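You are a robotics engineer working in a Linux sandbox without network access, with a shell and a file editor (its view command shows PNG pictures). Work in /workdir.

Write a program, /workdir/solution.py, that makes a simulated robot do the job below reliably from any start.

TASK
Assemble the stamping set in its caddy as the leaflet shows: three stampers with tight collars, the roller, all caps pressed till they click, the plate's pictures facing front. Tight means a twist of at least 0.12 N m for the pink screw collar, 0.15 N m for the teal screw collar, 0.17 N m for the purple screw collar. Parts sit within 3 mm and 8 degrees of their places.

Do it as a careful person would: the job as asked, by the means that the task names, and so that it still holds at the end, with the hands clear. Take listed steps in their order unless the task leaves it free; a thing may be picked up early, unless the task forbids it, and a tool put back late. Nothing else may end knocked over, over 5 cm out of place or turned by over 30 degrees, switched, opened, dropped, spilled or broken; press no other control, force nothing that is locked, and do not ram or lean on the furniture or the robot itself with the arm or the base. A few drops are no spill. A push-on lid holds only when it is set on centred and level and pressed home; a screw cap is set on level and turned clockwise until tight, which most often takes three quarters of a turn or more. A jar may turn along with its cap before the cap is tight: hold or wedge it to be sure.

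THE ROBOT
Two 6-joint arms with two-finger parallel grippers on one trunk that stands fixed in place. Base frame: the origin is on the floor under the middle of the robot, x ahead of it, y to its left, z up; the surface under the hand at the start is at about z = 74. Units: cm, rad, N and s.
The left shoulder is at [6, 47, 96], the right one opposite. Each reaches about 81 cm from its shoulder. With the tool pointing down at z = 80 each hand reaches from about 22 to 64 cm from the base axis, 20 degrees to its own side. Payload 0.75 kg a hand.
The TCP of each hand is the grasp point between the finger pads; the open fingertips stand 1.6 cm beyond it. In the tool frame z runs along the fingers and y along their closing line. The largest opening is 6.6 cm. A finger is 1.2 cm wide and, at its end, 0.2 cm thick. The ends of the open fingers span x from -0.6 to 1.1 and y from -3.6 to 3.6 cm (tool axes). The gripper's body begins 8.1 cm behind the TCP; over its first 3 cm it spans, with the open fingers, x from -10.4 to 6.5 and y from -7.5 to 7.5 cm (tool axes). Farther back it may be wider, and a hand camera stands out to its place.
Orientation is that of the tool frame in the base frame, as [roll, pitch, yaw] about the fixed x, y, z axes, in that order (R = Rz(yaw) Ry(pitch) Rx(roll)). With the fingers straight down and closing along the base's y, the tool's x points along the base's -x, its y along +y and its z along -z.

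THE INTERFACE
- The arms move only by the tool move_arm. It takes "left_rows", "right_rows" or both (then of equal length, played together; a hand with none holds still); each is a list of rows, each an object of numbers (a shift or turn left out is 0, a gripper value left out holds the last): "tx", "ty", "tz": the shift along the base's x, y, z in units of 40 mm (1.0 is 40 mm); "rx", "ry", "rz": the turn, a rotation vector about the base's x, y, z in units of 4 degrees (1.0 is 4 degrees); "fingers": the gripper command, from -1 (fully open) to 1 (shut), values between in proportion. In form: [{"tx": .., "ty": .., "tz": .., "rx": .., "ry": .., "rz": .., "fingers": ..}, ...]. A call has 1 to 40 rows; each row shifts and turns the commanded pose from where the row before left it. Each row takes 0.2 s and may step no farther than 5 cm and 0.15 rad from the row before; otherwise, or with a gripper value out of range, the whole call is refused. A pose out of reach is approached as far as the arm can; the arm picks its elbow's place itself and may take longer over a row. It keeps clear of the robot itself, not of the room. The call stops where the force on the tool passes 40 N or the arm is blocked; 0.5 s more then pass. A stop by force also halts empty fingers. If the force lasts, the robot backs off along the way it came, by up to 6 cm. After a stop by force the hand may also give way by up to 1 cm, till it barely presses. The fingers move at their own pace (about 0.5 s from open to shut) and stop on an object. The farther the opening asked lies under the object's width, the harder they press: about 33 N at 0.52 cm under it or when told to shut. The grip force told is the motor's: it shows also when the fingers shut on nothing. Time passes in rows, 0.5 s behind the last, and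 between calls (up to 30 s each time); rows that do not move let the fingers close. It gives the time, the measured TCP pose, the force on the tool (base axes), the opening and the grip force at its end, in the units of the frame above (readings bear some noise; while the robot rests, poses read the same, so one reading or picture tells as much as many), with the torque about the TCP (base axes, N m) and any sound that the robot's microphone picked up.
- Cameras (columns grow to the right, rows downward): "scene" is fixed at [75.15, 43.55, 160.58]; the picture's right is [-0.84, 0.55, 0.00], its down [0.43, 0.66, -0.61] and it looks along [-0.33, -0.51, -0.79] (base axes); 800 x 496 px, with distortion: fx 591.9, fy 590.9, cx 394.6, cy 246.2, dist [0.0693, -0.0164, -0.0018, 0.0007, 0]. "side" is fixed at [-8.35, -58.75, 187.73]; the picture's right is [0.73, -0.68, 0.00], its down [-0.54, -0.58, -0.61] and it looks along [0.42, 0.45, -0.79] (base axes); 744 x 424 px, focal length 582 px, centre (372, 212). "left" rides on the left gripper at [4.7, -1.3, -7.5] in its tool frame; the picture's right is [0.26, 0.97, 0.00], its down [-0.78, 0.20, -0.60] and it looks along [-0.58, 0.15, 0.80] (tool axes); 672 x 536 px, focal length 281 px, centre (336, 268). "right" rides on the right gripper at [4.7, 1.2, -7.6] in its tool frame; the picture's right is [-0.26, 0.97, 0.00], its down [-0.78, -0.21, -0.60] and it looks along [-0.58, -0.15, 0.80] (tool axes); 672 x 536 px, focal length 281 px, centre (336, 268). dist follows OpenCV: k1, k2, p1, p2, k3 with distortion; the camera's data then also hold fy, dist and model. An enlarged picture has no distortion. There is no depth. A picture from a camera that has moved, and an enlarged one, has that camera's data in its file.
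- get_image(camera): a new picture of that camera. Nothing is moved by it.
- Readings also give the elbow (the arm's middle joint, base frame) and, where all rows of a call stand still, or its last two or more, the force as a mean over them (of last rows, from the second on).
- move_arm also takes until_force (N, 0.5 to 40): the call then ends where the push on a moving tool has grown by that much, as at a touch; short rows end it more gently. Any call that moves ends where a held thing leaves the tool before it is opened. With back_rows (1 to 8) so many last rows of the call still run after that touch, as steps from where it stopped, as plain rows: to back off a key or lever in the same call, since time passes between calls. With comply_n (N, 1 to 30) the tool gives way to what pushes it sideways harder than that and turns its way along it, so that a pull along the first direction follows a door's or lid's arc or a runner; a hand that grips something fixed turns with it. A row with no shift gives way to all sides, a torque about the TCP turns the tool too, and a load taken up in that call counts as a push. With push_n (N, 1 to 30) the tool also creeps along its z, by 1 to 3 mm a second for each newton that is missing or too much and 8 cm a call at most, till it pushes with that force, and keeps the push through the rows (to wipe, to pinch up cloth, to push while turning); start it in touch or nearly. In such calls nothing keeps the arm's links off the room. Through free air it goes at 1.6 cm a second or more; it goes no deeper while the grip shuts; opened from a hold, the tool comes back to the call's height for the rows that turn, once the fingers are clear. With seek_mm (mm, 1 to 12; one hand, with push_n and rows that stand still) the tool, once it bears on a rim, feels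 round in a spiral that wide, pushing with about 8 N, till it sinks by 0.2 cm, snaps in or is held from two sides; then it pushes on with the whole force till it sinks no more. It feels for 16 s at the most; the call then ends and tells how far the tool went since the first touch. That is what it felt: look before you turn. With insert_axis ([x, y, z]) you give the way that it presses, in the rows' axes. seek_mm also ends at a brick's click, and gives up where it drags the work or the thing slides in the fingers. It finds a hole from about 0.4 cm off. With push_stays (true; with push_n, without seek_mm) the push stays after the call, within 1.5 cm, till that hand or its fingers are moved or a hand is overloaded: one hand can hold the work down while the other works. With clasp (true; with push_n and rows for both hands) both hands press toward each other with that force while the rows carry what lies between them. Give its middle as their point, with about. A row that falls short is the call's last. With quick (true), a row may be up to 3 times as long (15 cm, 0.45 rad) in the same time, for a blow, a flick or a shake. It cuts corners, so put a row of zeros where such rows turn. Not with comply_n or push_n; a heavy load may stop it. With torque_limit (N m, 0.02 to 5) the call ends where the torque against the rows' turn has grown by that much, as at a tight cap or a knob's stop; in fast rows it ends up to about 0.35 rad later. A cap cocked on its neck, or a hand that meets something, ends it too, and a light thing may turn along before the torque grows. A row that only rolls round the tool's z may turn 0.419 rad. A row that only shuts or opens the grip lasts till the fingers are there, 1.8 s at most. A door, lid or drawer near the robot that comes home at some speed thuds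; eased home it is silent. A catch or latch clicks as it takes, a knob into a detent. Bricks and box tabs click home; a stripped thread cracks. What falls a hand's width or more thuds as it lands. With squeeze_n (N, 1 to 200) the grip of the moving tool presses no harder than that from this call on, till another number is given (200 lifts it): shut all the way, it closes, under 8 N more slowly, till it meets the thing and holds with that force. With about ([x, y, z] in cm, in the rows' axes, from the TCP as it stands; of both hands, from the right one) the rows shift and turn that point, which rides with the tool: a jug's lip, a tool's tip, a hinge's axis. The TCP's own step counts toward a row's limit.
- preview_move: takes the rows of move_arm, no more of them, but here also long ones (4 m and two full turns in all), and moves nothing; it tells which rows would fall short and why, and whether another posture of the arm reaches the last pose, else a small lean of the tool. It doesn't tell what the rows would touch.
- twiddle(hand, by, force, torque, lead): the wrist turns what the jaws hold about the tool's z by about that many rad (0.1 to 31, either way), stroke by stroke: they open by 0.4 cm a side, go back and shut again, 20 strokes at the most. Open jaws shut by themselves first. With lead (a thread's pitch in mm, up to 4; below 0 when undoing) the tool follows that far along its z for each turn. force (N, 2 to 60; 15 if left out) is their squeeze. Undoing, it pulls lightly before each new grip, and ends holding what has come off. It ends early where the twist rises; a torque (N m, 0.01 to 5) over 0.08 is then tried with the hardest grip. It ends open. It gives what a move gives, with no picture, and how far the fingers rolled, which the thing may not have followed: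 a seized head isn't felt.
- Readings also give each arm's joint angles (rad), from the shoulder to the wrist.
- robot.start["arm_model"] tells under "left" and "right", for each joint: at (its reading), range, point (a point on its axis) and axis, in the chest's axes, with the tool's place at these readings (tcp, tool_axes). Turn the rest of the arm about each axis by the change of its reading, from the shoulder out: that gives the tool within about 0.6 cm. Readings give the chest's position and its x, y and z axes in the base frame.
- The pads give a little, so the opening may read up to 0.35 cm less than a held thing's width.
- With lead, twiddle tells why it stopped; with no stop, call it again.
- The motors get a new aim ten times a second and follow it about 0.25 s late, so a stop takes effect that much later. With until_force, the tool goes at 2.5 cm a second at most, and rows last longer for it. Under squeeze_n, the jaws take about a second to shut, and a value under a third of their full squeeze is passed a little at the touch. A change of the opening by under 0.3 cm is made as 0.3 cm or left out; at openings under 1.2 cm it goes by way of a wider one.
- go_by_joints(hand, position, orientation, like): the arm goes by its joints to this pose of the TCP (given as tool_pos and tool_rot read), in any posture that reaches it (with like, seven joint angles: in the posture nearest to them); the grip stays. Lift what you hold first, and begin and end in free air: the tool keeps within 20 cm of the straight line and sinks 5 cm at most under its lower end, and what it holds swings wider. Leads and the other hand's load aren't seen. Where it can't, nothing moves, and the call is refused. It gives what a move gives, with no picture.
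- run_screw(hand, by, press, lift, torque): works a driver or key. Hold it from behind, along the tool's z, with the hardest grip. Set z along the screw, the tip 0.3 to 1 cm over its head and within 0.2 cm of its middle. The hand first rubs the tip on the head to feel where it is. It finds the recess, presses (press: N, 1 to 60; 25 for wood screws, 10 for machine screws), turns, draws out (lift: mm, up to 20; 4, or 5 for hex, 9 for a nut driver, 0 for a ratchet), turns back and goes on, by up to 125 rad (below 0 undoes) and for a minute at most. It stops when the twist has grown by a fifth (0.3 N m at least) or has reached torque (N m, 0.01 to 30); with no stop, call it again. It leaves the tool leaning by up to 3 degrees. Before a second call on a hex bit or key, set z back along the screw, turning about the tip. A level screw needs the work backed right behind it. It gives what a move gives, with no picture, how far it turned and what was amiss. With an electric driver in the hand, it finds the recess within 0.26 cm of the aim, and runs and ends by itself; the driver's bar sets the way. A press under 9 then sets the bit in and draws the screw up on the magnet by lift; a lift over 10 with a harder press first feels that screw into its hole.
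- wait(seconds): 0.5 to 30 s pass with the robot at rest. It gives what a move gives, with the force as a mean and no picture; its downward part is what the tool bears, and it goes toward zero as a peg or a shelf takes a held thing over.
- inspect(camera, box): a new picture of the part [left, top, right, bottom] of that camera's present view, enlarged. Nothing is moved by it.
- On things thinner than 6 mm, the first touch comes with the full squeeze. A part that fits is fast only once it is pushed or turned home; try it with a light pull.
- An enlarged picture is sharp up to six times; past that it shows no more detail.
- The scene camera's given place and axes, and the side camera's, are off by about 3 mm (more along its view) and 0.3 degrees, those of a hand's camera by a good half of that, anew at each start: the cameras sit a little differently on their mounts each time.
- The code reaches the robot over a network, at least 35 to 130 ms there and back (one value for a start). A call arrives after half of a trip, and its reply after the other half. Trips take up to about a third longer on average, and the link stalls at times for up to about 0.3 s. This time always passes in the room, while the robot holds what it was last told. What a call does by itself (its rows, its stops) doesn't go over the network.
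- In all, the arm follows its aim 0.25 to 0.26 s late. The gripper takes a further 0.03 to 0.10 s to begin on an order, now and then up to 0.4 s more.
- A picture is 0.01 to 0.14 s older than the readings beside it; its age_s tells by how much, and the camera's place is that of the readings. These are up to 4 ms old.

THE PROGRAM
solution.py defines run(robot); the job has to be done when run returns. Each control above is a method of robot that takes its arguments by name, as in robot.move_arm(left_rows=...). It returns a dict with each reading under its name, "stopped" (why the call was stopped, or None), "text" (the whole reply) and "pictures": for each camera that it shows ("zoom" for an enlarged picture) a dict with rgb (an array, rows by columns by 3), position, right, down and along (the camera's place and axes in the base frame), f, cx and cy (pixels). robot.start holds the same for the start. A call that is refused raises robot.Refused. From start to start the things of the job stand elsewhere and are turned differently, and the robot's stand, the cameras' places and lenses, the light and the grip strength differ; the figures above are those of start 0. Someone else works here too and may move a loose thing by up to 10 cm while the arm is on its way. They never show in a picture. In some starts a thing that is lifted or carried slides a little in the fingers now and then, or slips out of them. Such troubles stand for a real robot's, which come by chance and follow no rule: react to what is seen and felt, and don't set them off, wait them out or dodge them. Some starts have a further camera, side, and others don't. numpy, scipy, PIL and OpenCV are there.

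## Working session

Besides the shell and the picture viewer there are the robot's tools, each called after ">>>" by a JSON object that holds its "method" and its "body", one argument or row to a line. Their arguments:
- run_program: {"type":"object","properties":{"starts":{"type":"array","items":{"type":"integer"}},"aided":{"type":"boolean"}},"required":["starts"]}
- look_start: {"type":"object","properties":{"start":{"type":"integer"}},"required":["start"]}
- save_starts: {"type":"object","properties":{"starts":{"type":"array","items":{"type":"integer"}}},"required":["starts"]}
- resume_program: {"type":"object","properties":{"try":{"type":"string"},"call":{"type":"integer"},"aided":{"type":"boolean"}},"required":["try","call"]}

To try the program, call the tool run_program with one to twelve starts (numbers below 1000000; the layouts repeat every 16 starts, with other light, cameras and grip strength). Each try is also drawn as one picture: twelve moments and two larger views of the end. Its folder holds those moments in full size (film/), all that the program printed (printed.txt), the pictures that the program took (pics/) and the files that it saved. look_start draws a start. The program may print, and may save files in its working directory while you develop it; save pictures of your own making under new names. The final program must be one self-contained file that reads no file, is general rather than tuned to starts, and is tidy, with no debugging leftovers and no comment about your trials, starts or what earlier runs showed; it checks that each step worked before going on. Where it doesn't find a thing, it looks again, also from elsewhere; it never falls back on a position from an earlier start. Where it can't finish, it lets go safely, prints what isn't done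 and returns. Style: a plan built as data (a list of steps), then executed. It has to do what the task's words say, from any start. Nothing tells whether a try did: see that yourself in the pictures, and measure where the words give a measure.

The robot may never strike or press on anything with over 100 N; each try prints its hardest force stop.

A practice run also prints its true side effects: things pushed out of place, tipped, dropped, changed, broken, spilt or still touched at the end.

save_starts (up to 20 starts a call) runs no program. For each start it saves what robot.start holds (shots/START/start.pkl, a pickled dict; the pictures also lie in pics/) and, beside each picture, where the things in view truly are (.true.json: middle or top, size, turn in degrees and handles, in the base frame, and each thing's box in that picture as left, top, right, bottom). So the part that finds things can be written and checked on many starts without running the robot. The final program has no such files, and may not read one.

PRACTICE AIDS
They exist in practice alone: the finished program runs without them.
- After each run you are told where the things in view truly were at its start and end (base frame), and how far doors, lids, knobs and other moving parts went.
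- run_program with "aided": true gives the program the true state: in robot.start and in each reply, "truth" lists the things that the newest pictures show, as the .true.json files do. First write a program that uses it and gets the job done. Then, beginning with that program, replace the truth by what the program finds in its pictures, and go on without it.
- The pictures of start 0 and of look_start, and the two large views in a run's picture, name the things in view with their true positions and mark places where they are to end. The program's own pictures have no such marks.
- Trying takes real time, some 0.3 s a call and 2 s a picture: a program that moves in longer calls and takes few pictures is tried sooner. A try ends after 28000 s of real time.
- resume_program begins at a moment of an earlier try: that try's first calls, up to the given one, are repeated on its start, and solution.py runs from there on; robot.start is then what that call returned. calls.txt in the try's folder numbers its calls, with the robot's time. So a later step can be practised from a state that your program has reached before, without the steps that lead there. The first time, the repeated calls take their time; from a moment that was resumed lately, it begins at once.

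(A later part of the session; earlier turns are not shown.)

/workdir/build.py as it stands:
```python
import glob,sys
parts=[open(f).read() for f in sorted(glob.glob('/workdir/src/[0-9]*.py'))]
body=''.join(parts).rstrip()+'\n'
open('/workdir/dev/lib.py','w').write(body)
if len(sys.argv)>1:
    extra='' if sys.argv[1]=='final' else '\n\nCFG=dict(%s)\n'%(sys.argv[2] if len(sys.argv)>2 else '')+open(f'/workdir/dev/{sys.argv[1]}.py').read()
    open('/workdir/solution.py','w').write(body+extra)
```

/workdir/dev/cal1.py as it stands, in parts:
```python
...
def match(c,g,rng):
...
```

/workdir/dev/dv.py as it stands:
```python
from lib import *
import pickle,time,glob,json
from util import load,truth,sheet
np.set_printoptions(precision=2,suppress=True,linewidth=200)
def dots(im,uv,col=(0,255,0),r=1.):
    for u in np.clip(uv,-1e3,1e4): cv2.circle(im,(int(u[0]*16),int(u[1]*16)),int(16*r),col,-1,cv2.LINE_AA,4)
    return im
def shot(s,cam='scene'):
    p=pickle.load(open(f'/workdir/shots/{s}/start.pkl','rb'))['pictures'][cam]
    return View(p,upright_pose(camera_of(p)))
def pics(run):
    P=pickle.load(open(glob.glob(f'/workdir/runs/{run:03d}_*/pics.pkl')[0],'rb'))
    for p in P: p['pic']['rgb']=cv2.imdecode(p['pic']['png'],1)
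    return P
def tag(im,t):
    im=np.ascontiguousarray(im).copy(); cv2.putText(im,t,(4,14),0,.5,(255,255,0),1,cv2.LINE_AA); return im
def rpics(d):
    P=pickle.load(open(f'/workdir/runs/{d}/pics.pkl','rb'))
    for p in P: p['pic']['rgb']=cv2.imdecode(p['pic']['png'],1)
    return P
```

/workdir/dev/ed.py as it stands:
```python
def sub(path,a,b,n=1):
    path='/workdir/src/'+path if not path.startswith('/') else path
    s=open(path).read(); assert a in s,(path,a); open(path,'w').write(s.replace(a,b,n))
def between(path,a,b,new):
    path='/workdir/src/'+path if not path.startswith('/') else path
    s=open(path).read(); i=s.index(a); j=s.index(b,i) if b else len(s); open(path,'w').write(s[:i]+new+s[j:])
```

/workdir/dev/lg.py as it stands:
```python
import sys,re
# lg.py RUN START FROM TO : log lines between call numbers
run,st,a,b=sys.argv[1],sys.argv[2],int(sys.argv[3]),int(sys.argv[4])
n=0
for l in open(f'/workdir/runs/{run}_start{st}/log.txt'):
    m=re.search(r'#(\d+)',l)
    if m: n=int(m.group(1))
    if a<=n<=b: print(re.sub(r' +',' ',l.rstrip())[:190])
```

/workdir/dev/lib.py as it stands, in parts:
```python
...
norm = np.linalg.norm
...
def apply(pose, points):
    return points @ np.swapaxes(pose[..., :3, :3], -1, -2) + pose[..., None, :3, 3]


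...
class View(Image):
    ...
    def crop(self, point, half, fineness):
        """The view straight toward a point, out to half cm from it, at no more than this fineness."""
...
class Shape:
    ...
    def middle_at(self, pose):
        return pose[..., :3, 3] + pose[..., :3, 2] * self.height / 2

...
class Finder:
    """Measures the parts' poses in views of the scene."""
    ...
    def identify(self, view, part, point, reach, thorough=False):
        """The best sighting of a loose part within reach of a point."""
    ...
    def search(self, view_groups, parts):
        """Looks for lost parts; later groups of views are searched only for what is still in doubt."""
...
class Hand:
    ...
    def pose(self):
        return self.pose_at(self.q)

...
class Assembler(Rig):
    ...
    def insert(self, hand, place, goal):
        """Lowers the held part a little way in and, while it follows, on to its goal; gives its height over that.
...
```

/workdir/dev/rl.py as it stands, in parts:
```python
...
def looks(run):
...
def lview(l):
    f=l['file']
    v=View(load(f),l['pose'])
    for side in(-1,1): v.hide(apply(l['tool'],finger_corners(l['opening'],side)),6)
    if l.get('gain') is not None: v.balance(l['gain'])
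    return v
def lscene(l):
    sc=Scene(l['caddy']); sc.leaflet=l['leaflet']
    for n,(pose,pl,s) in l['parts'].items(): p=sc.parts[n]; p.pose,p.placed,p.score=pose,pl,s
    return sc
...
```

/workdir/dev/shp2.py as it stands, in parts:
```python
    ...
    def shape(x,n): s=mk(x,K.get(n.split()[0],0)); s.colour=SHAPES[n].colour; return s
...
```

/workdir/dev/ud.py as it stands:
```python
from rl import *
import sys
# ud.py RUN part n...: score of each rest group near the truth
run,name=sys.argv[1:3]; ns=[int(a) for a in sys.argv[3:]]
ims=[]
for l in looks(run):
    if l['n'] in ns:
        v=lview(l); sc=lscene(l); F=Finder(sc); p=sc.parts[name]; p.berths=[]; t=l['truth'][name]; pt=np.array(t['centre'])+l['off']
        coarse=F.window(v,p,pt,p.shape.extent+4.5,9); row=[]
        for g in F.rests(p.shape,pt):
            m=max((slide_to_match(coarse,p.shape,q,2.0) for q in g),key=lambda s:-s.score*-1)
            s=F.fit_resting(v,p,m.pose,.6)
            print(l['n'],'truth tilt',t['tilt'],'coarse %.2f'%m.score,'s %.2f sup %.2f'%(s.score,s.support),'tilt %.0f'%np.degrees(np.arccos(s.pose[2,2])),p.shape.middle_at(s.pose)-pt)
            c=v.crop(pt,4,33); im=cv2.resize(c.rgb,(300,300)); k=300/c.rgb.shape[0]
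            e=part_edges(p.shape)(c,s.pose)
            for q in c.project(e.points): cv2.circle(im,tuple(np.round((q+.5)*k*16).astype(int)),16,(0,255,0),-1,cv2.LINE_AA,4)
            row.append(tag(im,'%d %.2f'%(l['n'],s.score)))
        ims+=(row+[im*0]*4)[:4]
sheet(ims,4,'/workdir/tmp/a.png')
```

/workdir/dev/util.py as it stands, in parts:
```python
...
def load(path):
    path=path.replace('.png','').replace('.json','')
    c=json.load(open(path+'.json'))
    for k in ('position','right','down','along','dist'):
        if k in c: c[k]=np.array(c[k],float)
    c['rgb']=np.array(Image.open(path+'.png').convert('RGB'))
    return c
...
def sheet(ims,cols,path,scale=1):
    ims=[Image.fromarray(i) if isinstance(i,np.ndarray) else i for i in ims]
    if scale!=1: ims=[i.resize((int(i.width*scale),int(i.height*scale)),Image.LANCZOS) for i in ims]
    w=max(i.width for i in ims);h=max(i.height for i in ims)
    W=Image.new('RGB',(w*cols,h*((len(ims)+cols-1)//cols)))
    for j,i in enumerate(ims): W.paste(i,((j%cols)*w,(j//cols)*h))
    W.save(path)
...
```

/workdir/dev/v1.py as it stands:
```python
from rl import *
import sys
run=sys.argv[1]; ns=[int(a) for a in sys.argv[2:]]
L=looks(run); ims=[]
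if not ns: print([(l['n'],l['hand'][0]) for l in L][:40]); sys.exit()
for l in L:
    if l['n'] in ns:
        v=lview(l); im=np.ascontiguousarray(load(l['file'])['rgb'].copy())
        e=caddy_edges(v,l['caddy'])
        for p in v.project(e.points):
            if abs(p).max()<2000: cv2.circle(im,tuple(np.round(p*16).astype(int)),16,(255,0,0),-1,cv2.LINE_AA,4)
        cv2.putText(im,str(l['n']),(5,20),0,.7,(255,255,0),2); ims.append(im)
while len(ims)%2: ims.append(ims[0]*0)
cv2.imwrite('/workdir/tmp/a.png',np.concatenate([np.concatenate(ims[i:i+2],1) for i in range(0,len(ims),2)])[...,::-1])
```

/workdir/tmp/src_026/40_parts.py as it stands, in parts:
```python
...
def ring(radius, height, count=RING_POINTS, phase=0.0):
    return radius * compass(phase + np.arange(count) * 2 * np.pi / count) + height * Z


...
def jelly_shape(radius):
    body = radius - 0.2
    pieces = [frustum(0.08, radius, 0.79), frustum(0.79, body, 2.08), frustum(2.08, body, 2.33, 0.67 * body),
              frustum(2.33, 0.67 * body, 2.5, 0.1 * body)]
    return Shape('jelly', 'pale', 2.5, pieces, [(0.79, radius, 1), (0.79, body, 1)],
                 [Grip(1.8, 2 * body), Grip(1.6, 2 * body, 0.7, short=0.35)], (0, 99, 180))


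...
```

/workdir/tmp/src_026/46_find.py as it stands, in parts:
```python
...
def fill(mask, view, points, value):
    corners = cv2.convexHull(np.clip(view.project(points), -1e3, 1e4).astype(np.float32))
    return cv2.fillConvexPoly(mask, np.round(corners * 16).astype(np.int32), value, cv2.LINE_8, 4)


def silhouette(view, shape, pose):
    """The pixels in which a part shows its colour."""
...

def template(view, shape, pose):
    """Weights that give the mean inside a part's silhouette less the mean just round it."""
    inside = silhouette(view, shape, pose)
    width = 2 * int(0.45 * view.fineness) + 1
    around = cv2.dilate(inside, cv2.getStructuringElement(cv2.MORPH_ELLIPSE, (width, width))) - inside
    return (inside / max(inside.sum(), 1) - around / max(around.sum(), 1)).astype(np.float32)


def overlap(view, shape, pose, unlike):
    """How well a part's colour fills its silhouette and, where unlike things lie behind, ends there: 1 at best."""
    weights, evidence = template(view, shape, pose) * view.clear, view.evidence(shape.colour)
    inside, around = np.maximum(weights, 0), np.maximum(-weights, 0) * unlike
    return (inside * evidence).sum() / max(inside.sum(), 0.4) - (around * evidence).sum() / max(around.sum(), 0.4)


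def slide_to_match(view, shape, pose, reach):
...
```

View /workdir/tmp/a.png

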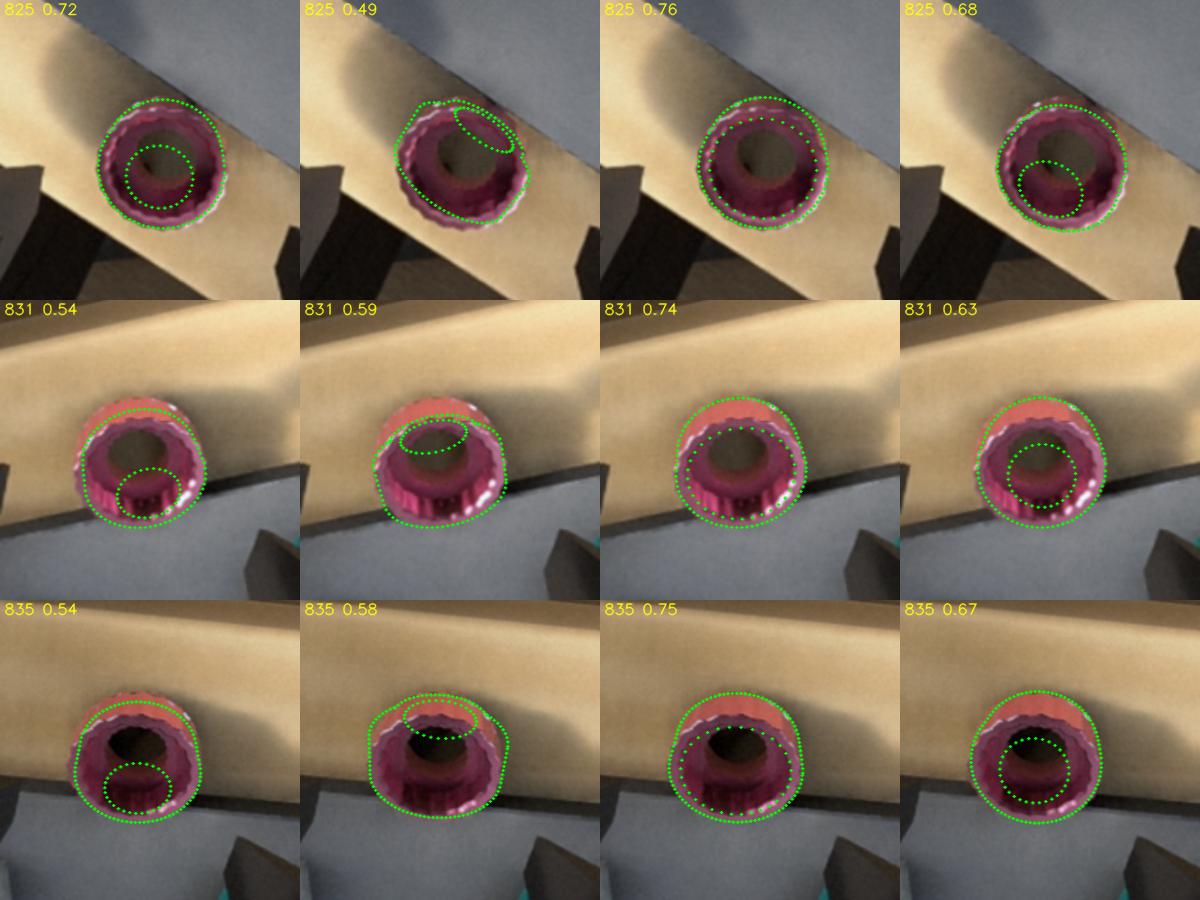

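```bash
cd /workdir; python dev/lg.py 027 50 0 260 | grep -v -E "restate|not registered|genexpr| land " | cut -c1-150 | head -70
```

```text
 #96 survey 261s caddy [47.92 -6.75 77.2 ] leaflet [ 65.72 -13.58]
 pink barrel [60.14 4.43 76.43] s0.65 az 6 err [ 0.32 -0.02 -0.17] tilt 1/0 dyaw 2
 pink collar [ 53.99 -24.13 75.53] s0.52 az -20 err [ 0.07 0.02 -0.07] tilt 0/0
 LOST pink cap [32.3, -34.5, 75.8]
 teal barrel [61.43 -2.59 75.6 ] s0.85 az -15 err [ 0.21 -0.14 -0. ] tilt 88/88
STEP 1 put teal barrel #96 t141
 grasp right tilt 48 az 15 camz -0.7 q [ 0.82 1.15 0.85 -0.91 0.54 1.2 ] h0.9 skew 30 rise 3.5 66 24.0s
 #102 locate s0.85 [61.44 -2.45 75.61] err [0.22 0. 0.01] tilt 89/88
 grasp right tilt 48 az 15 camz -0.7 q [ 0.82 1.16 0.85 -0.91 0.54 1.2 ] h0.9 skew 29 rise 3.4 66 0.8s
 #108 locate s0.85 [61.43 -2.43 75.61] err [0.21 0.02 0.01] tilt 88/88
 #116 locate s0.71 [62.07 -2.17 75.56] err [ 0.35 0.08 -0.04] tilt 88/88
 grasp right tilt 46 az 20 camz -0.7 q [ 0.79 1.16 0.83 -0.76 0.49 0.98] h0.9 skew 25 rise 3.5 66 0.5s
 #122 locate s0.81 [61.89 -2.2 75.61] err [0.17 0.05 0.01] tilt 89/88
 grasp right tilt 46 az 20 camz -0.7 q [ 0.79 1.15 0.85 -0.77 0.49 0.99] h0.9 skew 24 rise 3.4 66 0.4s
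 #128 locate s0.81 [61.89 -2.18 75.62] err [0.17 0.07 0.02] tilt 88/88
 #136 locate s0.69 [62.29 -2.06 75.52] err [ 0.37 0.09 -0.08] tilt 87/88
 grasp right tilt 46 az 20 camz -0.7 q [ 0.79 1.16 0.83 -0.75 0.49 0.97] h0.9 skew 19 rise 3.5 66 0.4s
 #142 locate s0.81 [62.19 -2.03 75.6 ] err [0.27 0.12 0. ] tilt 89/88
 grasp right tilt 46 az 20 camz -0.7 q [ 0.79 1.16 0.83 -0.75 0.49 0.98] h0.9 skew 19 rise 3.4 66 0.4s
 #146 locate s0.81 [62.26 -2.02 75.6 ] err [ 0.34 0.13 -0. ] tilt 88/88
 #156 locate s0.69 [62.32 -2.05 75.58] err [ 0.4 0.1 -0.02] tilt 88/88
 grasp right tilt 46 az 20 camz -0.7 q [ 0.79 1.16 0.83 -0.75 0.49 0.97] h0.9 skew 18 rise 3.4 66 1.1s
 #162 locate s0.83 [62.27 -2.09 75.56] err [ 0.35 0.06 -0.04] tilt 88/88
 grasp right tilt 46 az 20 camz -0.7 q [ 0.79 1.15 0.83 -0.76 0.49 0.98] h0.9 skew 17 rise 3.4 66 0.4s
 #168 locate s0.83 [62.29 -2.09 75.53] err [ 0.37 0.06 -0.07] tilt 87/88
 #178 locate s0.67 [62.43 -2.1 75.57] err [ 0.41 0.05 -0.03] tilt 88/88
 grasp right tilt 46 az 20 camz -0.7 q [ 0.79 1.16 0.83 -0.75 0.49 0.97] h0.9 skew 16 rise 3.4 66 0.4s
 #184 locate s0.80 [62.31 -2.12 75.58] err [ 0.29 0.03 -0.02] tilt 88/88
 grasp right tilt 46 az 20 camz -0.7 q [ 0.79 1.15 0.84 -0.76 0.49 0.98] h0.9 skew 16 rise 3.4 66 0.4s
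 #188 locate s0.80 [62.37 -2.1 75.57] err [ 0.35 0.05 -0.03] tilt 88/88
 #198 locate s0.70 [62.38 -2.03 75.56] err [ 0.36 0.12 -0.04] tilt 88/88
 grasp right tilt 46 az 20 camz -0.7 q [ 0.79 1.16 0.83 -0.75 0.49 0.97] h0.9 skew 15 rise 3.4 66 0.4s
 #204 locate s0.79 [62.35 -2.03 75.54] err [ 0.32 0.12 -0.06] tilt 88/88
 grasp right tilt 46 az 20 camz -0.7 q [ 0.79 1.16 0.83 -0.75 0.49 0.98] h0.9 skew 15 rise 3.4 66 0.3s
 #210 locate s0.79 [62.39 -2.04 75.55] err [ 0.37 0.11 -0.05] tilt 88/88
 #220 locate s0.70 [62.36 -1.82 75.56] err [ 0.34 0.13 -0.04] tilt 88/88
 grasp right tilt 46 az 20 camz -0.7 q [ 0.79 1.17 0.81 -0.74 0.5 0.97] h0.9 skew 16 rise 3.4 66 0.4s
 #226 locate s0.78 [62.35 -1.81 75.57] err [ 0.33 0.14 -0.03] tilt 88/88
 grasp right tilt 46 az 20 camz -0.7 q [ 0.79 1.16 0.81 -0.74 0.5 0.97] h0.9 skew 16 rise 3.4 66 0.4s
 #232 locate s0.78 [62.37 -1.79 75.58] err [ 0.35 0.16 -0.02] tilt 88/88
 #238 down [0.05 0.16 0.31] [ 0.8 1.17 0.81 -0.77 0.5 1. ] F [-2.1 -0.7 3.7]
 #242 locate s0.78 [62.3 -1.61 75.58] err [ 0.38 0.14 -0.02] tilt 88/88
 TROUBLE #242 the teal barrel could not be brought to its place
```

```bash
cd /workdir; cat > dev/far.py <<'E'
import json,glob,numpy as np
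for s in list(range(16)):
    T={}
    for f in glob.glob(f'/workdir/shots/{s}/pics/*.true.json')+glob.glob(f'/workdir/shots/{s}/*.true.json'):
        d=json.load(open(f)); 
        for t in (d if isinstance(d,list) else d.get('things',d.get('truth',[]))): T[t['name']]=t
    out=[]
    for n,t in T.items():
        c=np.array(t['centre']); d=min(np.hypot(c[0]-6,c[1]-47),np.hypot(c[0]-6,c[1]+47))
        if (t['tilt']>5 and 'plate' not in n and 'leaflet' not in n) or (d>66 and 'leaflet' not in n): out.append('%s %s t%d y%d d%.0f'%(n,c[:2].round(0),t['tilt'],t['yaw'],d))
    print(s,len(T),'; '.join(out))
E
python dev/far.py
```

```text
0 16 small jelly head [38. 32.] t99 y161 d35; teal stamper barrel [65.  4.] t0 y-69 d73
1 16 small jelly head [42. 31.] t99 y-90 d40
2 16 pink stamper barrel [60.  4.] t0 y133 d69; teal stamper barrel [62. -3.] t88 y75 d71
3 16 
4 16 teal stamper barrel [63. -9.] t0 y105 d68; roller handle [ 72. -29.] t0 y-120 d68
5 16 pink stamper barrel [56. 14.] t87 y112 d60; teal stamper barrel [56.  0.] t87 y90 d69; roller handle [ 59. -32.] t80 y111 d55
6 16 pink stamper barrel [65. 12.] t0 y11 d68; teal stamper barrel [68. 22.] t88 y79 d67; roller handle [ 70. -32.] t80 y-110 d66
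7 16 
8 16 
9 16 purple stamper barrel [38. 27.] t15 y172 d38; roller handle [ 55. -45.] t80 y171 d49
10 16 teal stamper barrel [59.  1.] t87 y-111 d70; purple stamper barrel [28. 35.] t87 y3 d25
11 16 pink stamper barrel [68. 22.] t87 y94 d67; teal stamper barrel [68. 16.] t87 y-89 d70
12 16 teal stamper barrel [66.  4.] t87 y100 d74
13 16 purple stamper barrel [31. 26.] t16 y12 d33
14 16 
15 16 teal stamper barrel [68. 22.] t0 y-85 d67; medium jelly head [35. 27.] t99 y-177 d35
```

```bash
cd /workdir; F='restate|not registered|genexpr| land '; python dev/lg.py 027 53 290 460 | grep -v -E "$F" | cut -c1-140 | head -60; echo ----55; python dev/lg.py 027 55 230 250 | grep -v -E "$F" | cut -c1-140;  python dev/lg.py 027 55 360 375 | grep -v -E "$F" | cut -c1-140; echo ---56;  python dev/lg.py 027 56 520 535 | grep -v -E "$F" | cut -c1-140; echo ---50;  python dev/lg.py 027 50 765 780 | grep -v -E "$F" | cut -c1-140; echo ---48;  python dev/lg.py 027 48 322 341 | grep -v -E "$F" | cut -c1-140; echo ---52;  python dev/lg.py 027 52 60 75 | grep -v -E "$F" | cut -c1-140
```

```text
 #294 locate s0.53 [ 42.53 -29.75 76.05] err [ 15.4 -47.98 0.05] tilt 180/0
 grasp right tilt 30 az -74 camz 0.5 q [ 0.7 0.69 1.69 -0.54 1.05 -0.88] h1.6 rise 3.1 66 0.3s
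 #300 locate s0.43 [ 42.15 -30.68 76.51] err [ 15.02 -48.91 0.51] tilt 99/0
 grasp right tilt 2 az 15 camz -0.0 q [0.43 0.51 1.89 0.01 0.7 0.12] h1.8 rise 3.7 66 0.3s
 #306 locate s0.65 [ 42.47 -29.78 76.04] err [ 15.34 -48.01 0.04] tilt 180/0
 TROUBLE #306 the purple jelly looks different each time
 #325 survey 26s caddy [42.83 -2.97 77.2 ] leaflet [59.1 -8.49]
 pink jelly [30.81 44.13 74.93] s0.60 az 75 err [-7.42 28.41 -1.07] tilt 99/0
 teal jelly [33.97 21.77 75.93] s0.67 az -146 err [ 0.14 -0.16 -0.07] tilt 0/0
 purple jelly [27.24 18.14 75.97] s0.53 az -149 err [ 0.11 -0.09 -0.03] tilt 0/0
 handle [ 58.6 -33.63 75.92] s0.72 az -3 err [-0.13 -0.26 0.02] tilt 80/80
STEP 4 put teal jelly #325 t505
 grasp left tilt 22 az -151 camz -0.4 q [-0.52 0.54 1.89 -0.46 0.94 2.34] h1.8 rise 2.3 1 0.7s
 #331 locate s0.70 [34.03 21.91 76.09] err [ 0.2 -0.02 0.09] tilt 0/0
 grasp left tilt 22 az -151 camz -0.4 q [-0.51 0.53 1.89 -0.46 0.95 2.34] h1.8 rise 2.3 1 0.7s
 #335 locate s0.70 [34.04 21.91 76.11] err [ 0.21 -0.01 0.11] tilt 0/0
 #341 held s0.68 sup0.98 w2.22 foot [1.04 0.02 2.53] err [ 0.17 -0.02 0.12] tilt 0/0
 #343 held s0.70 sup0.92 w2.22 foot [1.04 0.02 2.54] err [ 0.15 -0.09 0.07] tilt 1/1
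 place seat left tilt 22 az -105 camz -0.4 q [-0.78 0.78 1.2 -0.44 0.98 1.2 ]
 #348 held s0.74 sup0.99 w2.22 foot [1.05 0.03 2.52] err [ 0.06 -0.06 0.13] tilt 0/1
 #348 stray teal barrel s0.82 sup0.86 moved [ 0.01 -0.04 0.03] err [ 0.05 -0.09 0.02] tilt 2/0 dyaw 2
 #351 held s0.84 sup0.99 w2.22 foot [1.07 0.03 2.49] err [ 0.02 -0.08 0.23] tilt 0/0
 #351 stray teal barrel s0.54 sup0.49 moved [ 0.01 -0.02 0. ] err [ 0.06 -0.03 0. ] tilt 1/0 dyaw 2
 #351 insert from [-0.01 0.01 1.28] [-0.1 -0. 0. ] true [-0.03 0.08 1.05]
 #353 INS teal jelly seat 0.17 F [-1. 2. 7.] | 2 d-0,-5 | 27 d5,-4
 #358 check_seated teal jelly s0.79 sup0.86 moved [ 0.02 -0.13 0.05] err [ 0.06 -0.14 0.1 ] tilt 1/0
 => truth [41.6, 1.9, 81.2] tilt 0 yaw 67.0 off seat [-0.03 -0.02 -0.05]
STEP 5 put pink jelly #358 t567
 grasp left tilt 46 az -105 camz 0.7 q [ 0.46 0.59 2.21 -0.74 1.04 -0.33] h1.6 rise 2.8 1 0.1s
 TROUBLE #364 the pink jelly is not where it was
 #383 survey 30s caddy [42.83 -2.97 77.2 ] leaflet [59.1 -8.49]
 pink jelly [38.33 15.54 75.96] s0.59 az -119 err [ 0.1 -0.19 -0.04] tilt 0/0
 purple jelly [27.24 18.13 75.97] s0.61 az -151 err [ 0.11 -0.09 -0.03] tilt 0/0
 handle [ 58.6 -33.63 75.92] s0.72 az -3 err [-0.13 -0.26 0.02] tilt 80/80
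STEP 3 put purple jelly #383 t588
 grasp left tilt 22 az -150 camz -0.4 q [-0.7 0.46 2.04 -0.55 0.82 2.24] h1.8 rise 2.3 1 0.7s
 TROUBLE #389 the purple jelly is not where it was
 #408 survey 35s caddy [42.83 -2.97 77.2 ] leaflet [59.1 -8.49]
 pink jelly [38.33 15.54 75.96] s0.59 az -112 err [ 0.1 -0.19 -0.04] tilt 0/0
 purple jelly [39.33 9.96 78.9 ] s0.54 az -1 err [12.2 -8.27 2.9 ] tilt 101/0
 handle [ 58.59 -33.63 75.93] s0.72 az -3 err [-0.14 -0.25 0.03] tilt 80/80
STEP 5 put pink jelly #408 t624
 grasp left tilt 22 az -107 camz -0.4 q [-0.57 0.57 1.82 -0.63 0.7 1.68] h1.8 rise 2.3 1 0.6s
 #414 locate s0.71 [38.4 15.64 76.08] err [ 0.17 -0.09 0.08] tilt 0/0
 grasp left tilt 22 az -105 camz -0.4 q [-0.57 0.56 1.84 -0.63 0.69 1.65] h1.8 rise 2.3 1 0.7s
 #418 locate s0.73 [38.41 15.68 76.14] err [ 0.18 -0.05 0.14] tilt 0/0
 #424 held s0.71 sup0.99 w1.45 foot [ 1.11 -0. 2.56] err [ 0.16 -0.04 0.13] tilt 1/1
 #426 held s0.72 sup0.97 w1.45 foot [1.11 0. 2.55] err [ 0.18 -0.06 0.08] tilt 1/1
 place seat left tilt 23 az -74 camz -0.4 q [-0.74 0.55 1.63 -0.37 0.62 0.74]
 #431 held s0.78 sup0.97 w1.45 foot [ 1.12 -0.02 2.55] err [0.12 0.02 0.19] tilt 0/0
 #431 stray pink barrel s0.92 sup0.92 moved [ 0.02 -0.02 0.01] err [ 0.13 -0.05 0.01] tilt 1/0 dyaw -4
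 #438 held s0.76 sup0.94 w1.45 foot [ 1.13 -0.02 2.54] err [ 0.05 -0. 0.14] tilt 0/0
 #438 stray pink barrel s0.75 sup0.83 moved [ 0.01 -0.03 0.02] err [ 0.13 -0.06 0.02] tilt 1/0 dyaw -4
 #438 insert from [-0.04 -0.01 1.29] [0.3 0.1 0. ] true [-0.09 -0.02 1.15]
 #440 INS pink jelly seat 0.12 F [-2. 2. 6.] | 9 d2,-5 | 22 d3,2
 #445 check_seated pink jelly s0.71 sup0.95 moved [ 0.05 -0.11 0.04] err [ 0.15 -0.03 0.09] tilt 1/0
 => truth [41.6, 8.2, 81.2] tilt 0 yaw -53.0 off seat [-0.09 -0.12 -0.05]
STEP 3 put purple jelly #445 t694
 grasp left tilt 12 az -35 camz -0.2 q [-0.82 0.58 1.63 0.03 0.71 -0.31] h1.6 skew -34 rise 3.7 66 25.3s
 TROUBLE #451 the purple jelly is not where it was
----55
 #232 held s0.70 sup0.80 w3.36 foot [0.55 0.02 2.24] err [ 0.02 -0.01 0.15] tilt 0/1
 #232 stray purple barrel s0.70 sup0.87 moved [-0.01 0.01 0.01] err [-0.04 0.05 0.01] tilt 1/0 dyaw 7
 #237 held s0.66 sup0.79 w3.36 foot [0.56 0.02 2.24] err [-0.03 0.01 0.16] tilt 0/2
 #237 stray purple barrel s0.69 sup0.84 moved [-0.01 0.01 0.01] err [-0.04 0.05 0.01] tilt 1/0 dyaw 7
 #237 insert from [-0.02 0.01 1.21] [ 0. -0.2 -0.1] true [ 0.01 -0. 1.05]
 #239 INS purple jelly seat 0.40 F [-8. -6. 11.] | 19 d8,7 | 50 d11,8
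 #241 MOVED purple barrel [46.7, -15.2, 78.2] 1 -> [46.4, -15.4, 78.5] 7
 #242 MOVED purple barrel [46.4, -15.4, 78.5] 7 -> [48.8, -13.6, 79.4] 96
 #243 MOVED purple barrel [48.8, -13.6, 79.4] 96 -> [47.9, -13.3, 78.8] 81
 #244 check_seated purple jelly s0.08 sup0.18 moved [ 0.03 -0.03 -0. ] err [-4.27 -5.94 3.05] tilt 0/179
 TROUBLE #244 the purple jelly does not show in its place
 #365 locate s0.45 [50.87 -8.99 78.39] err [ 0.03 -0.02 0.19] tilt 180/180
 grasp right tilt 30 az -15 camz 0.5 q [ 0.89 0.86 1.24 -0.64 0.86 -1.64] h1.6 rise 3.1 66 0.1s
 #371 locate s0.58 [50.77 -8.99 79.15] err [-0.07 -0.02 0.95] tilt 9/180
 TROUBLE #371 the purple jelly looks different each time
---56
 #521 held s0.83 sup0.94 w1.44 foot [1.07 0.01 2.45] err [-0. 0.01 0.2 ] tilt 0/2
 #521 stray pink barrel s0.79 sup0.81 moved [ 0.01 -0.01 0.02] err [-0.05 -0.07 0.02] tilt 1/0 dyaw -0
 #524 held s0.84 sup0.95 w1.44 foot [1.07 0.01 2.42] err [0.02 0.04 0.25] tilt 0/2
 #524 stray pink barrel s0.78 sup0.93 moved [ 0.01 -0.02 0.02] err [-0.05 -0.07 0.02] tilt 1/0 dyaw -0
 #524 insert from [0. 0.04 1.3 ] [ 0.3 0. -0.2] true [-0.02 -0. 1.05]
 #526 INS pink jelly seat 0.22 F [-2. 2. 5.] | 17 d7,2 | 32 d6,-9
 #531 check_seated pink jelly s0.64 sup0.95 moved [0.08 0.12 0.33] err [0. 0.16 0.38] tilt 3/0
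 TROUBLE #531 the pink jelly does not sit right
---50
 #770 held s0.49 sup0.91 w3.35 foot [1.18 0.02 2.27] err [0.04 0.14 0.14] tilt 0/1
 #770 stray purple barrel s0.64 sup0.59 moved [-0. 0.02 0.01] err [-0.01 0.05 0.01] tilt 1/0 dyaw 0
 #770 insert from [0.05 0.04 1.39] [-0.1 0. -0.1] true [ 0.01 -0.1 1.25]
 #772 INS purple jelly seat 0.19 F [2. 1. 6.] | 2 d4,2 | 29 d14,15
 #777 check_seated purple jelly s0.53 sup0.77 moved [-0.41 0.08 0.34] err [-0.01 0.09 0.18] tilt 4/7
 TROUBLE #777 the purple jelly does not sit right
---48
 #324 locate s0.71 [37.68 -9.04 75.72] err [ -0.41 -40.77 0.82] tilt 99/99
 grasp right tilt 0 az 0 camz 0.0 q [ 0.9 0.75 1.43 -0.01 0.96 -0.58] h1.6 skew -0 rise 2.8 66 22.4s
 #330 locate s0.71 [37.6 -9.22 75.71] err [ -0.49 -40.96 0.81] tilt 99/99
 grasp right tilt 0 az 0 camz 0.0 q [ 0.9 0.74 1.44 -0.02 0.96 -0.58] h1.6 skew 2 rise 2.8 66 20.6s
 #334 locate s0.71 [37.58 -9.23 75.72] err [ -0.51 -40.97 0.82] tilt 99/99
 TROUBLE #339 the fingers are 2.3 cm apart and do not hold the part
---52
 #61 survey 157s caddy [53.75 -2.3 77.2 ] leaflet [73.48 0.23]
 purple barrel [36.17 27.99 77.07] s0.64 az 42 err [-0.27 -0.11 -0.33] tilt 3/0 dyaw -1
STEP 1 put teal barrel #61 t69
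 grasp right tilt 36 az 31 camz -0.6 q [0.56 1.01 0.93 0.03 0.57 0.07] h4.4 rise 2.3 1 0.5s
 #67 locate s0.89 [63.5 -9.63 77.32] err [ 0.15 0.07 -0.08] tilt 1/0 dyaw -0
 grasp right tilt 37 az 30 camz -0.6 q [ 0.57 0.99 0.96 -0.01 0.55 0.11] h4.4 rise 2.3 1 0.4s
 #71 look right fix [-0.24 1.19 0.66] [1.49 0.1 0.67]
 TROUBLE #71 the teal barrel is not where it was
```

```bash
cd /workdir; python build.py; cd dev; cat sv.py; python ud.py 027_start53 "purple jelly" 389; cp ../tmp/a.png ../tmp/b.png; python v1.py 027_start53 389 364; python - <<'E'
import cv2,numpy as np
a=cv2.imread('/workdir/tmp/a.png'); b=cv2.imread('/workdir/tmp/b.png'); b=np.pad(b,((0,0),(0,a.shape[1]-b.shape[1]),(0,0)))
cv2.imwrite('/workdir/tmp/a.png',np.r_[a,b])
E
```

```text
# sv.py RUN_startS ... : offline first survey of recorded runs
from rl import *
import sys,os
from multiprocessing import Pool
def parked():
    out=[]
    for sg in(1,-1):
        sh=np.array([6,47.*sg,96]); p=np.array([15,21.*sg,104]); T=shift(p)@tool_frame(heading(p-sh),0.); q=joints_of(shift(-sh)@T)
        e,w,_=chain(q); J=sh+np.array([np.zeros(3),e,w])
        out+=[np.r_[a+5.5*BOX_CORNERS,b+5.5*BOX_CORNERS] for a,b in zip(J,J[1:])]
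        out+=[apply(T,b.mean(0)+BOX_CORNERS*(b[1]-b[0]+2)/2) for b in GRIPPER_BOXES]+[apply(T,finger_corners(6.6,k)) for k in(-1,1)]
    return out
def setup(run):
    L=looks(run); d=os.path.dirname(L[0]['file']); F=sorted(glob.glob(d+'/*.png'),key=lambda f:int(os.path.basename(f).split('_')[0]))
    i=next(k for k,f in enumerate(F) if f.endswith('zoom.png'))-1; first=int(os.path.basename(F[i]).split('_')[0])
    cal=[l for l in L if int(os.path.basename(l['file']).split('_')[0])<first]; nxt=L[len(cal)]
    sc=Scene(nxt['caddy']); sc.leaflet=nxt['leaflet']; groups=[]; gains={}
    while not F[i].endswith(('left.png','right.png')):
        p=load(F[i])
        if not F[i].endswith('zoom.png'):
            w=View(p,upright_pose(camera_of(p))); [w.hide(h,1) for h in parked()]
            fit=fit_caddy(w,sc.caddy,FIXED_CAMERA_DOUBT,w.clear,True)
            if fit.support>.5: w.pose=sc.caddy@inv(fit.pose)@w.pose
            g=white_balance(w,sc.caddy); groups.append([]); gains[F[i][-8:-4]]=g
        else:
            v=View(p,w.pose); [v.hide(h,3) for h in parked()]; g is None or v.balance(g); groups[-1].append(v)
        i+=1
    groups.append([lview(l) for l in cal])
    lf=next(l for l in L if any(v[0] is not None for v in l['parts'].values()))
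    return sc,groups,lf['truth'],lf['off'] if lf['off'].any() else L[-1]['off'],gains
def one(run):
    t=time.process_time(); sc,groups,tr,off,gains=setup(run); Finder(sc).search(groups,list(sc.parts.values()))
    s='%s %.0fs %s'%(run,time.process_time()-t,' '.join('%s%s'%(k,g) for k,g in gains.items()) if os.environ.get('G') else '')
    for n,p in sc.parts.items():
        T=tr.get(n)
        if p.pose is None: s+=' | LOST '+n; continue
        e=p.middle-off-T['centre']; tl=np.degrees(np.arccos(np.clip(p.pose[2,2],-1,1)))
        if norm(e)>.8 or abs(tl-T['tilt'])>15: s+=' | WRONG %s %s s%.2f t%.0f/%d'%(n,e,p.score,tl,T['tilt'])
        elif p.score<.62: s+=' | %s %.2f'%(n,p.score)
    return s
if __name__=='__main__':
    runs=[os.path.basename(d) for a in sys.argv[1:] for d in sorted(glob.glob(f'/workdir/runs/{a}*'))]
    for s in Pool(2).imap(one,runs): print(s,flush=True)
389 truth tilt 0 coarse 0.32 s 0.38 sup 0.34 tilt 0 [-1.05 -0.92 -0.09]
389 truth tilt 0 coarse 0.45 s 0.34 sup 0.33 tilt 99 [-0.46 -0.18  0.57]
389 truth tilt 0 coarse 0.31 s 0.29 sup 0.42 tilt 180 [-0.62 -0.72  0.08]
```

View /workdir/tmp/a.png

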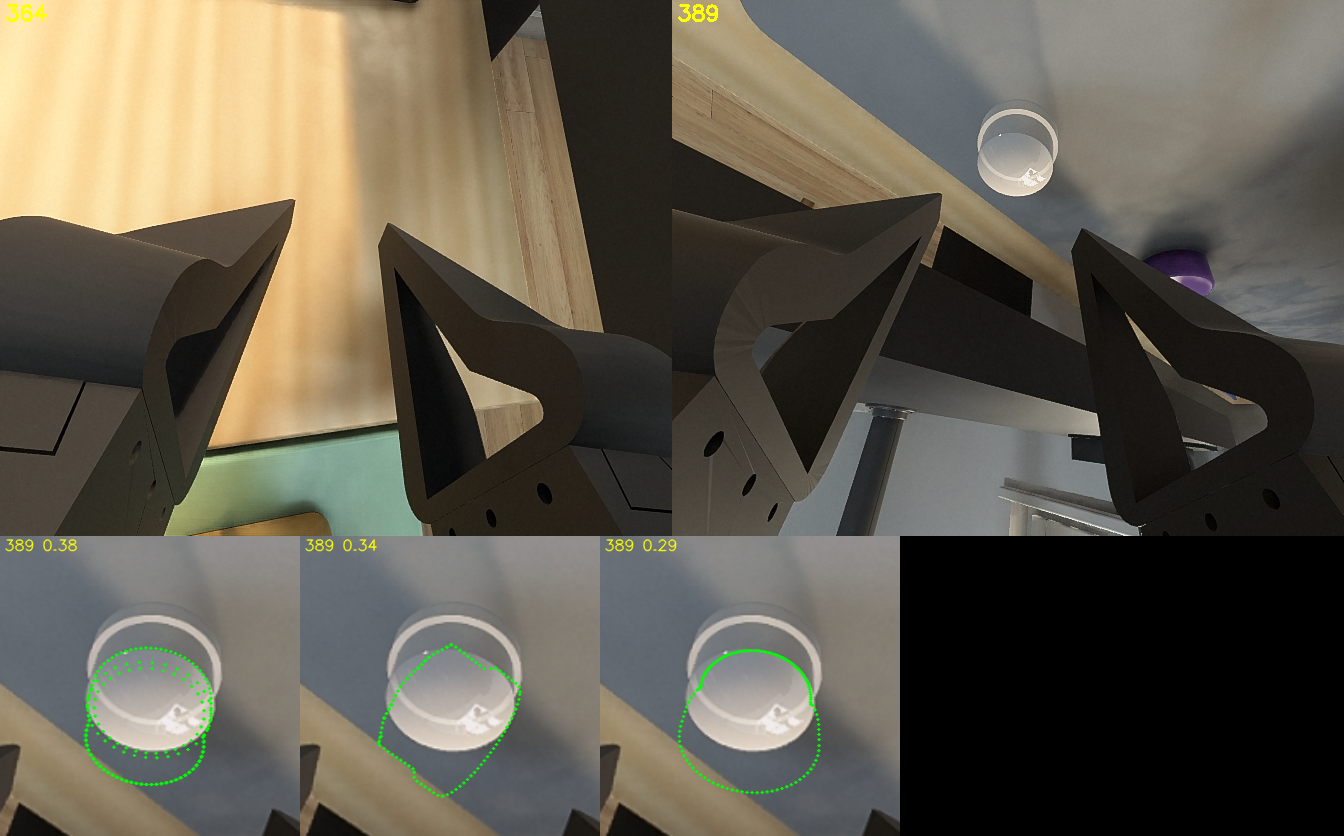

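```bash
cd /workdir/dev; cat > jd.py <<'E'
# builds a data set of close views of loose jellies and rolls
from rl import *
import os,re
out=[]
for d in sorted(glob.glob('/workdir/runs/02[3-9]_start*')):
    run=os.path.basename(d)
    if not os.path.exists(d+'/looks.pkl'): continue
    ns={}; part=None
    for l in open(d+'/log.txt'):
        m=re.match(r'STEP \d+ \w+ (.*) #',l)
        if m: part=m.group(1)
        m=re.search(r'#(\d+) (locate|the .* not where)',l)
        if m and part and ('jelly' in part or part=='roll'): ns[int(m.group(1))]=part
    if not ns: continue
    for l in looks(run):
        if l['n'] in ns and ns[l['n']] in l['truth'] and 'file' in l:
            name=ns[l['n']]; t=l['truth'][name]; pt=np.array(t['centre'])+l['off']
            if norm(pt-l['tool'][:3,3])<12: out.append((run,name,pt,t,l))
pickle.dump(out,open('/workdir/tmp/jd.pkl','wb')); print(len(out))
ims=[]; seen=set()
for run,name,pt,t,l in out:
    if 'jelly' in name and (run[4:],) not in seen or t['tilt']>30 and (run,name) not in seen:
        seen.add((run[4:],)); seen.add((run,name)); c=lview(l).crop(pt,3.2,33); ims.append(tag(cv2.resize(c.rgb,(150,150)),run[9:]+' %d'%l['n']))
sheet(ims[:48],8,'/workdir/tmp/a.png')
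E
python jd.py
```

```text
252
```

View /workdir/tmp/a.png

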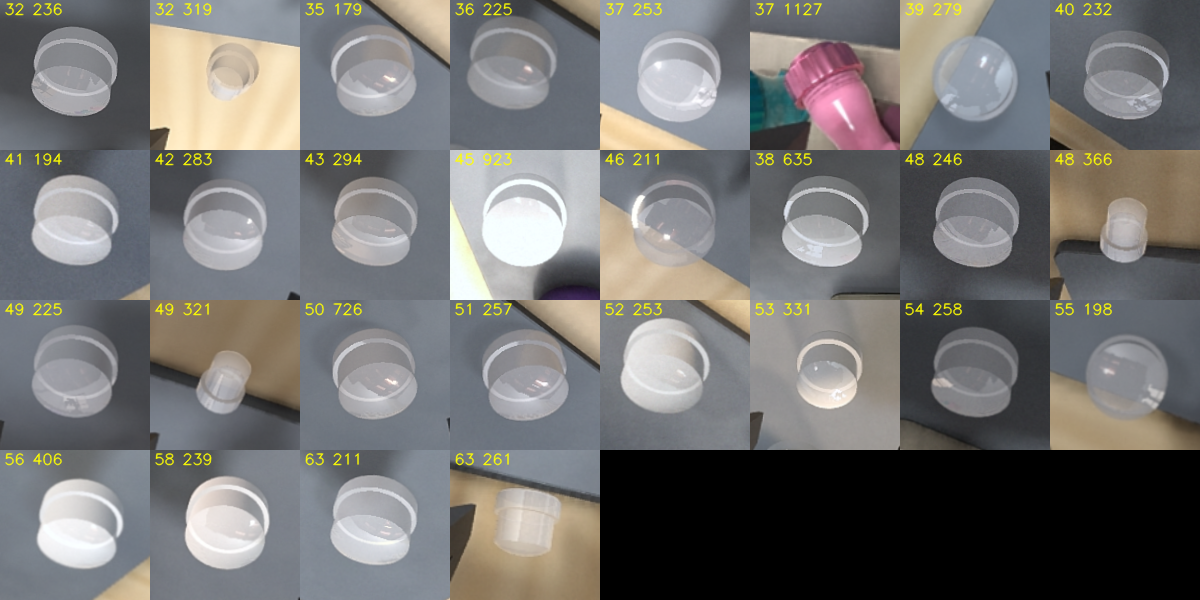

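```bash
cd /workdir/dev; cat > je.py <<'E'
from rl import *
from multiprocessing import Pool
import sys
DS=[d for d in pickle.load(open('/workdir/tmp/jd.pkl','rb')) if 'jelly' in d[1] and d[2][2]<77]
def one(i):
    run,name,pt,t,l=DS[i]; v=lview(l); sc=lscene(l); F=Finder(sc); p=sc.parts[name]; p.berths=[]
    s=F.identify(v,p,pt+np.r_[np.random.default_rng(i).normal(0,.4,2),0],2.0,thorough=True)
    if s.pose is None: return run,l['n'],name,0,np.ones(3)*9,0,t['tilt']
    return run,l['n'],name,s.score,p.shape.middle_at(s.pose)-pt,np.degrees(np.arccos(np.clip(s.pose[2,2],-1,1))),t['tilt']
R=Pool(2).map(one,range(len(DS)))
good=[r for r in R if norm(r[4])<.8 and abs(r[5]-r[6])<15]
print(len(R),'good',len(good),'score pct',np.percentile([r[3] for r in good],[2,10,50,90]),'err sd',np.std([r[4] for r in good],0),'mean',np.mean([r[4] for r in good],0))
for r in R:
    if not any(r is g for g in good) or r[3]<.5: print(r[0],r[1],r[2],'%.2f'%r[3],r[4],'%.0f/%d'%r[5:])
E
time python je.py
```

```text
184 good 173 score pct [0.65 0.72 0.84 0.95] err sd [0.08 0.14 0.08] mean [ 0.01 -0.01  0.13]
024_start39 425 pink jelly 0.57 [-0.11  1.33 -1.2 ] 103/0
024_start45 933 purple jelly 0.84 [0.14 0.83 0.41] 0/0
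024_start45 939 purple jelly 0.82 [0.19 0.86 0.48] 1/0
025_start38 719 teal jelly 0.76 [0.07 0.01 0.15] 101/0
025_start38 723 teal jelly 0.73 [0.02 0.07 0.07] 101/0
025_start39 682 pink jelly 0.64 [-0.15  1.33 -1.36] 110/0
025_start39 694 pink jelly 0.64 [-0.1   1.35 -1.38] 111/0
025_start39 698 pink jelly 0.65 [-0.06  1.27 -1.17] 106/0
027_start53 389 purple jelly 0.38 [-1.03 -0.94 -0.07] 0/0
027_start53 476 purple jelly 0.30 [-0.26 -0.52  0.51] 100/0
027_start54 297 teal jelly 0.61 [-0.5   1.09 -1.08] 97/0
real	0m16.311s
user	0m29.202s
sys	0m1.985s
```

```bash
cd /workdir; cp -r src tmp/src_027; python - <<'E'
import sys; sys.path.insert(0,'dev')
from ed import *
sub('40_parts.py',"[(0.79, radius, 1), (0.79, body, 1)],","[(0.79, radius, 1), (0.79, body, 1), (2.08, body, 1)],")
between('46_find.py','def template','def overlap','''def template(view, shape, pose):
    """Weights that give the mean inside a part's silhouette less the mean just round it.

    Of a clear jelly that stands upright, the flange's top and the dome show best and count most.
    """
    inside = silhouette(view, shape, pose)
    width = 2 * int(0.45 * view.fineness) + 1
    around = cv2.dilate(inside, cv2.getStructuringElement(cv2.MORPH_ELLIPSE, (width, width))) - inside
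    if shape.kind == 'jelly' and pose[2, 2] > 0.9:
        for (height, radius, _), weight in zip(shape.rims, (3, 1, 3)):
            fill(inside, view, apply(pose, ring(radius, height)), weight)
    return (inside / max(inside.sum(), 1) - around / max(around.sum(), 1)).astype(np.float32)


''')
E
python build.py; cd dev; python je.py;  python ud.py 025_start39 "pink jelly" 682 694; cp ../tmp/a.png ../tmp/b.png;  python ud.py 027_start54 "teal jelly" 297;cp ../tmp/a.png ../tmp/c.png;  python ud.py 027_start53 "purple jelly" 476; python - <<'E'
import cv2,numpy as np
cv2.imwrite('/workdir/tmp/a.png',np.concatenate([cv2.imread(f'/workdir/tmp/{k}.png') for k in 'bca']))
E
```

```text
184 good 179 score pct [0.71 0.78 0.89 0.96] err sd [0.08 0.14 0.08] mean [ 0.02 -0.01  0.13]
024_start45 933 purple jelly 0.84 [0.14 0.82 0.41] 0/0
024_start45 939 purple jelly 0.83 [0.19 0.86 0.48] 1/0
027_start53 476 purple jelly 0.30 [-0.26 -0.52  0.51] 100/0
027_start53 480 purple jelly 0.30 [ 0.15 -1.37  0.53] 99/0
027_start54 297 teal jelly 0.63 [-0.38  0.76 -0.73] 7/0
682 truth tilt 0 coarse 0.59 s 0.70 sup 0.76 tilt 1 [ 0.08  0.13 -0.05]
682 truth tilt 0 coarse 0.47 s 0.42 sup 0.44 tilt 100 [-0.04  0.79 -0.35]
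682 truth tilt 0 coarse 0.49 s 0.46 sup 0.57 tilt 176 [ 0.11 -0.19 -0.2 ]
682 truth tilt 0 coarse 0.47 s 0.56 sup 0.61 tilt 22 [-0.05  0.69 -0.8 ]
694 truth tilt 0 coarse 0.59 s 0.72 sup 0.78 tilt 1 [ 0.09  0.16 -0.06]
694 truth tilt 0 coarse 0.46 s 0.66 sup 0.91 tilt 103 [ 0.01  0.59 -0.55]
694 truth tilt 0 coarse 0.46 s 0.48 sup 0.64 tilt 174 [ 0.13 -0.26 -0.06]
694 truth tilt 0 coarse 0.45 s 0.57 sup 0.62 tilt 23 [ 0.01  0.73 -0.82]
297 truth tilt 0 coarse 0.67 s 0.76 sup 0.83 tilt 1 [-0.06  0.08  0.02]
297 truth tilt 0 coarse 0.53 s 0.51 sup 0.55 tilt 93 [-0.07  0.01 -0.08]
297 truth tilt 0 coarse 0.52 s 0.53 sup 0.68 tilt 177 [-0.03 -0.13 -0.32]
297 truth tilt 0 coarse 0.62 s 0.62 sup 0.61 tilt 20 [-0.44  0.85 -0.66]
476 truth tilt 0 coarse 0.36 s 0.30 sup 0.24 tilt 0 [-0.72 -3.29 -0.07]
476 truth tilt 0 coarse 0.36 s 0.30 sup 0.37 tilt 100 [-0.25 -0.52  0.52]
476 truth tilt 0 coarse 0.32 s 0.30 sup 0.45 tilt 180 [0.16 0.07 0.07]
```

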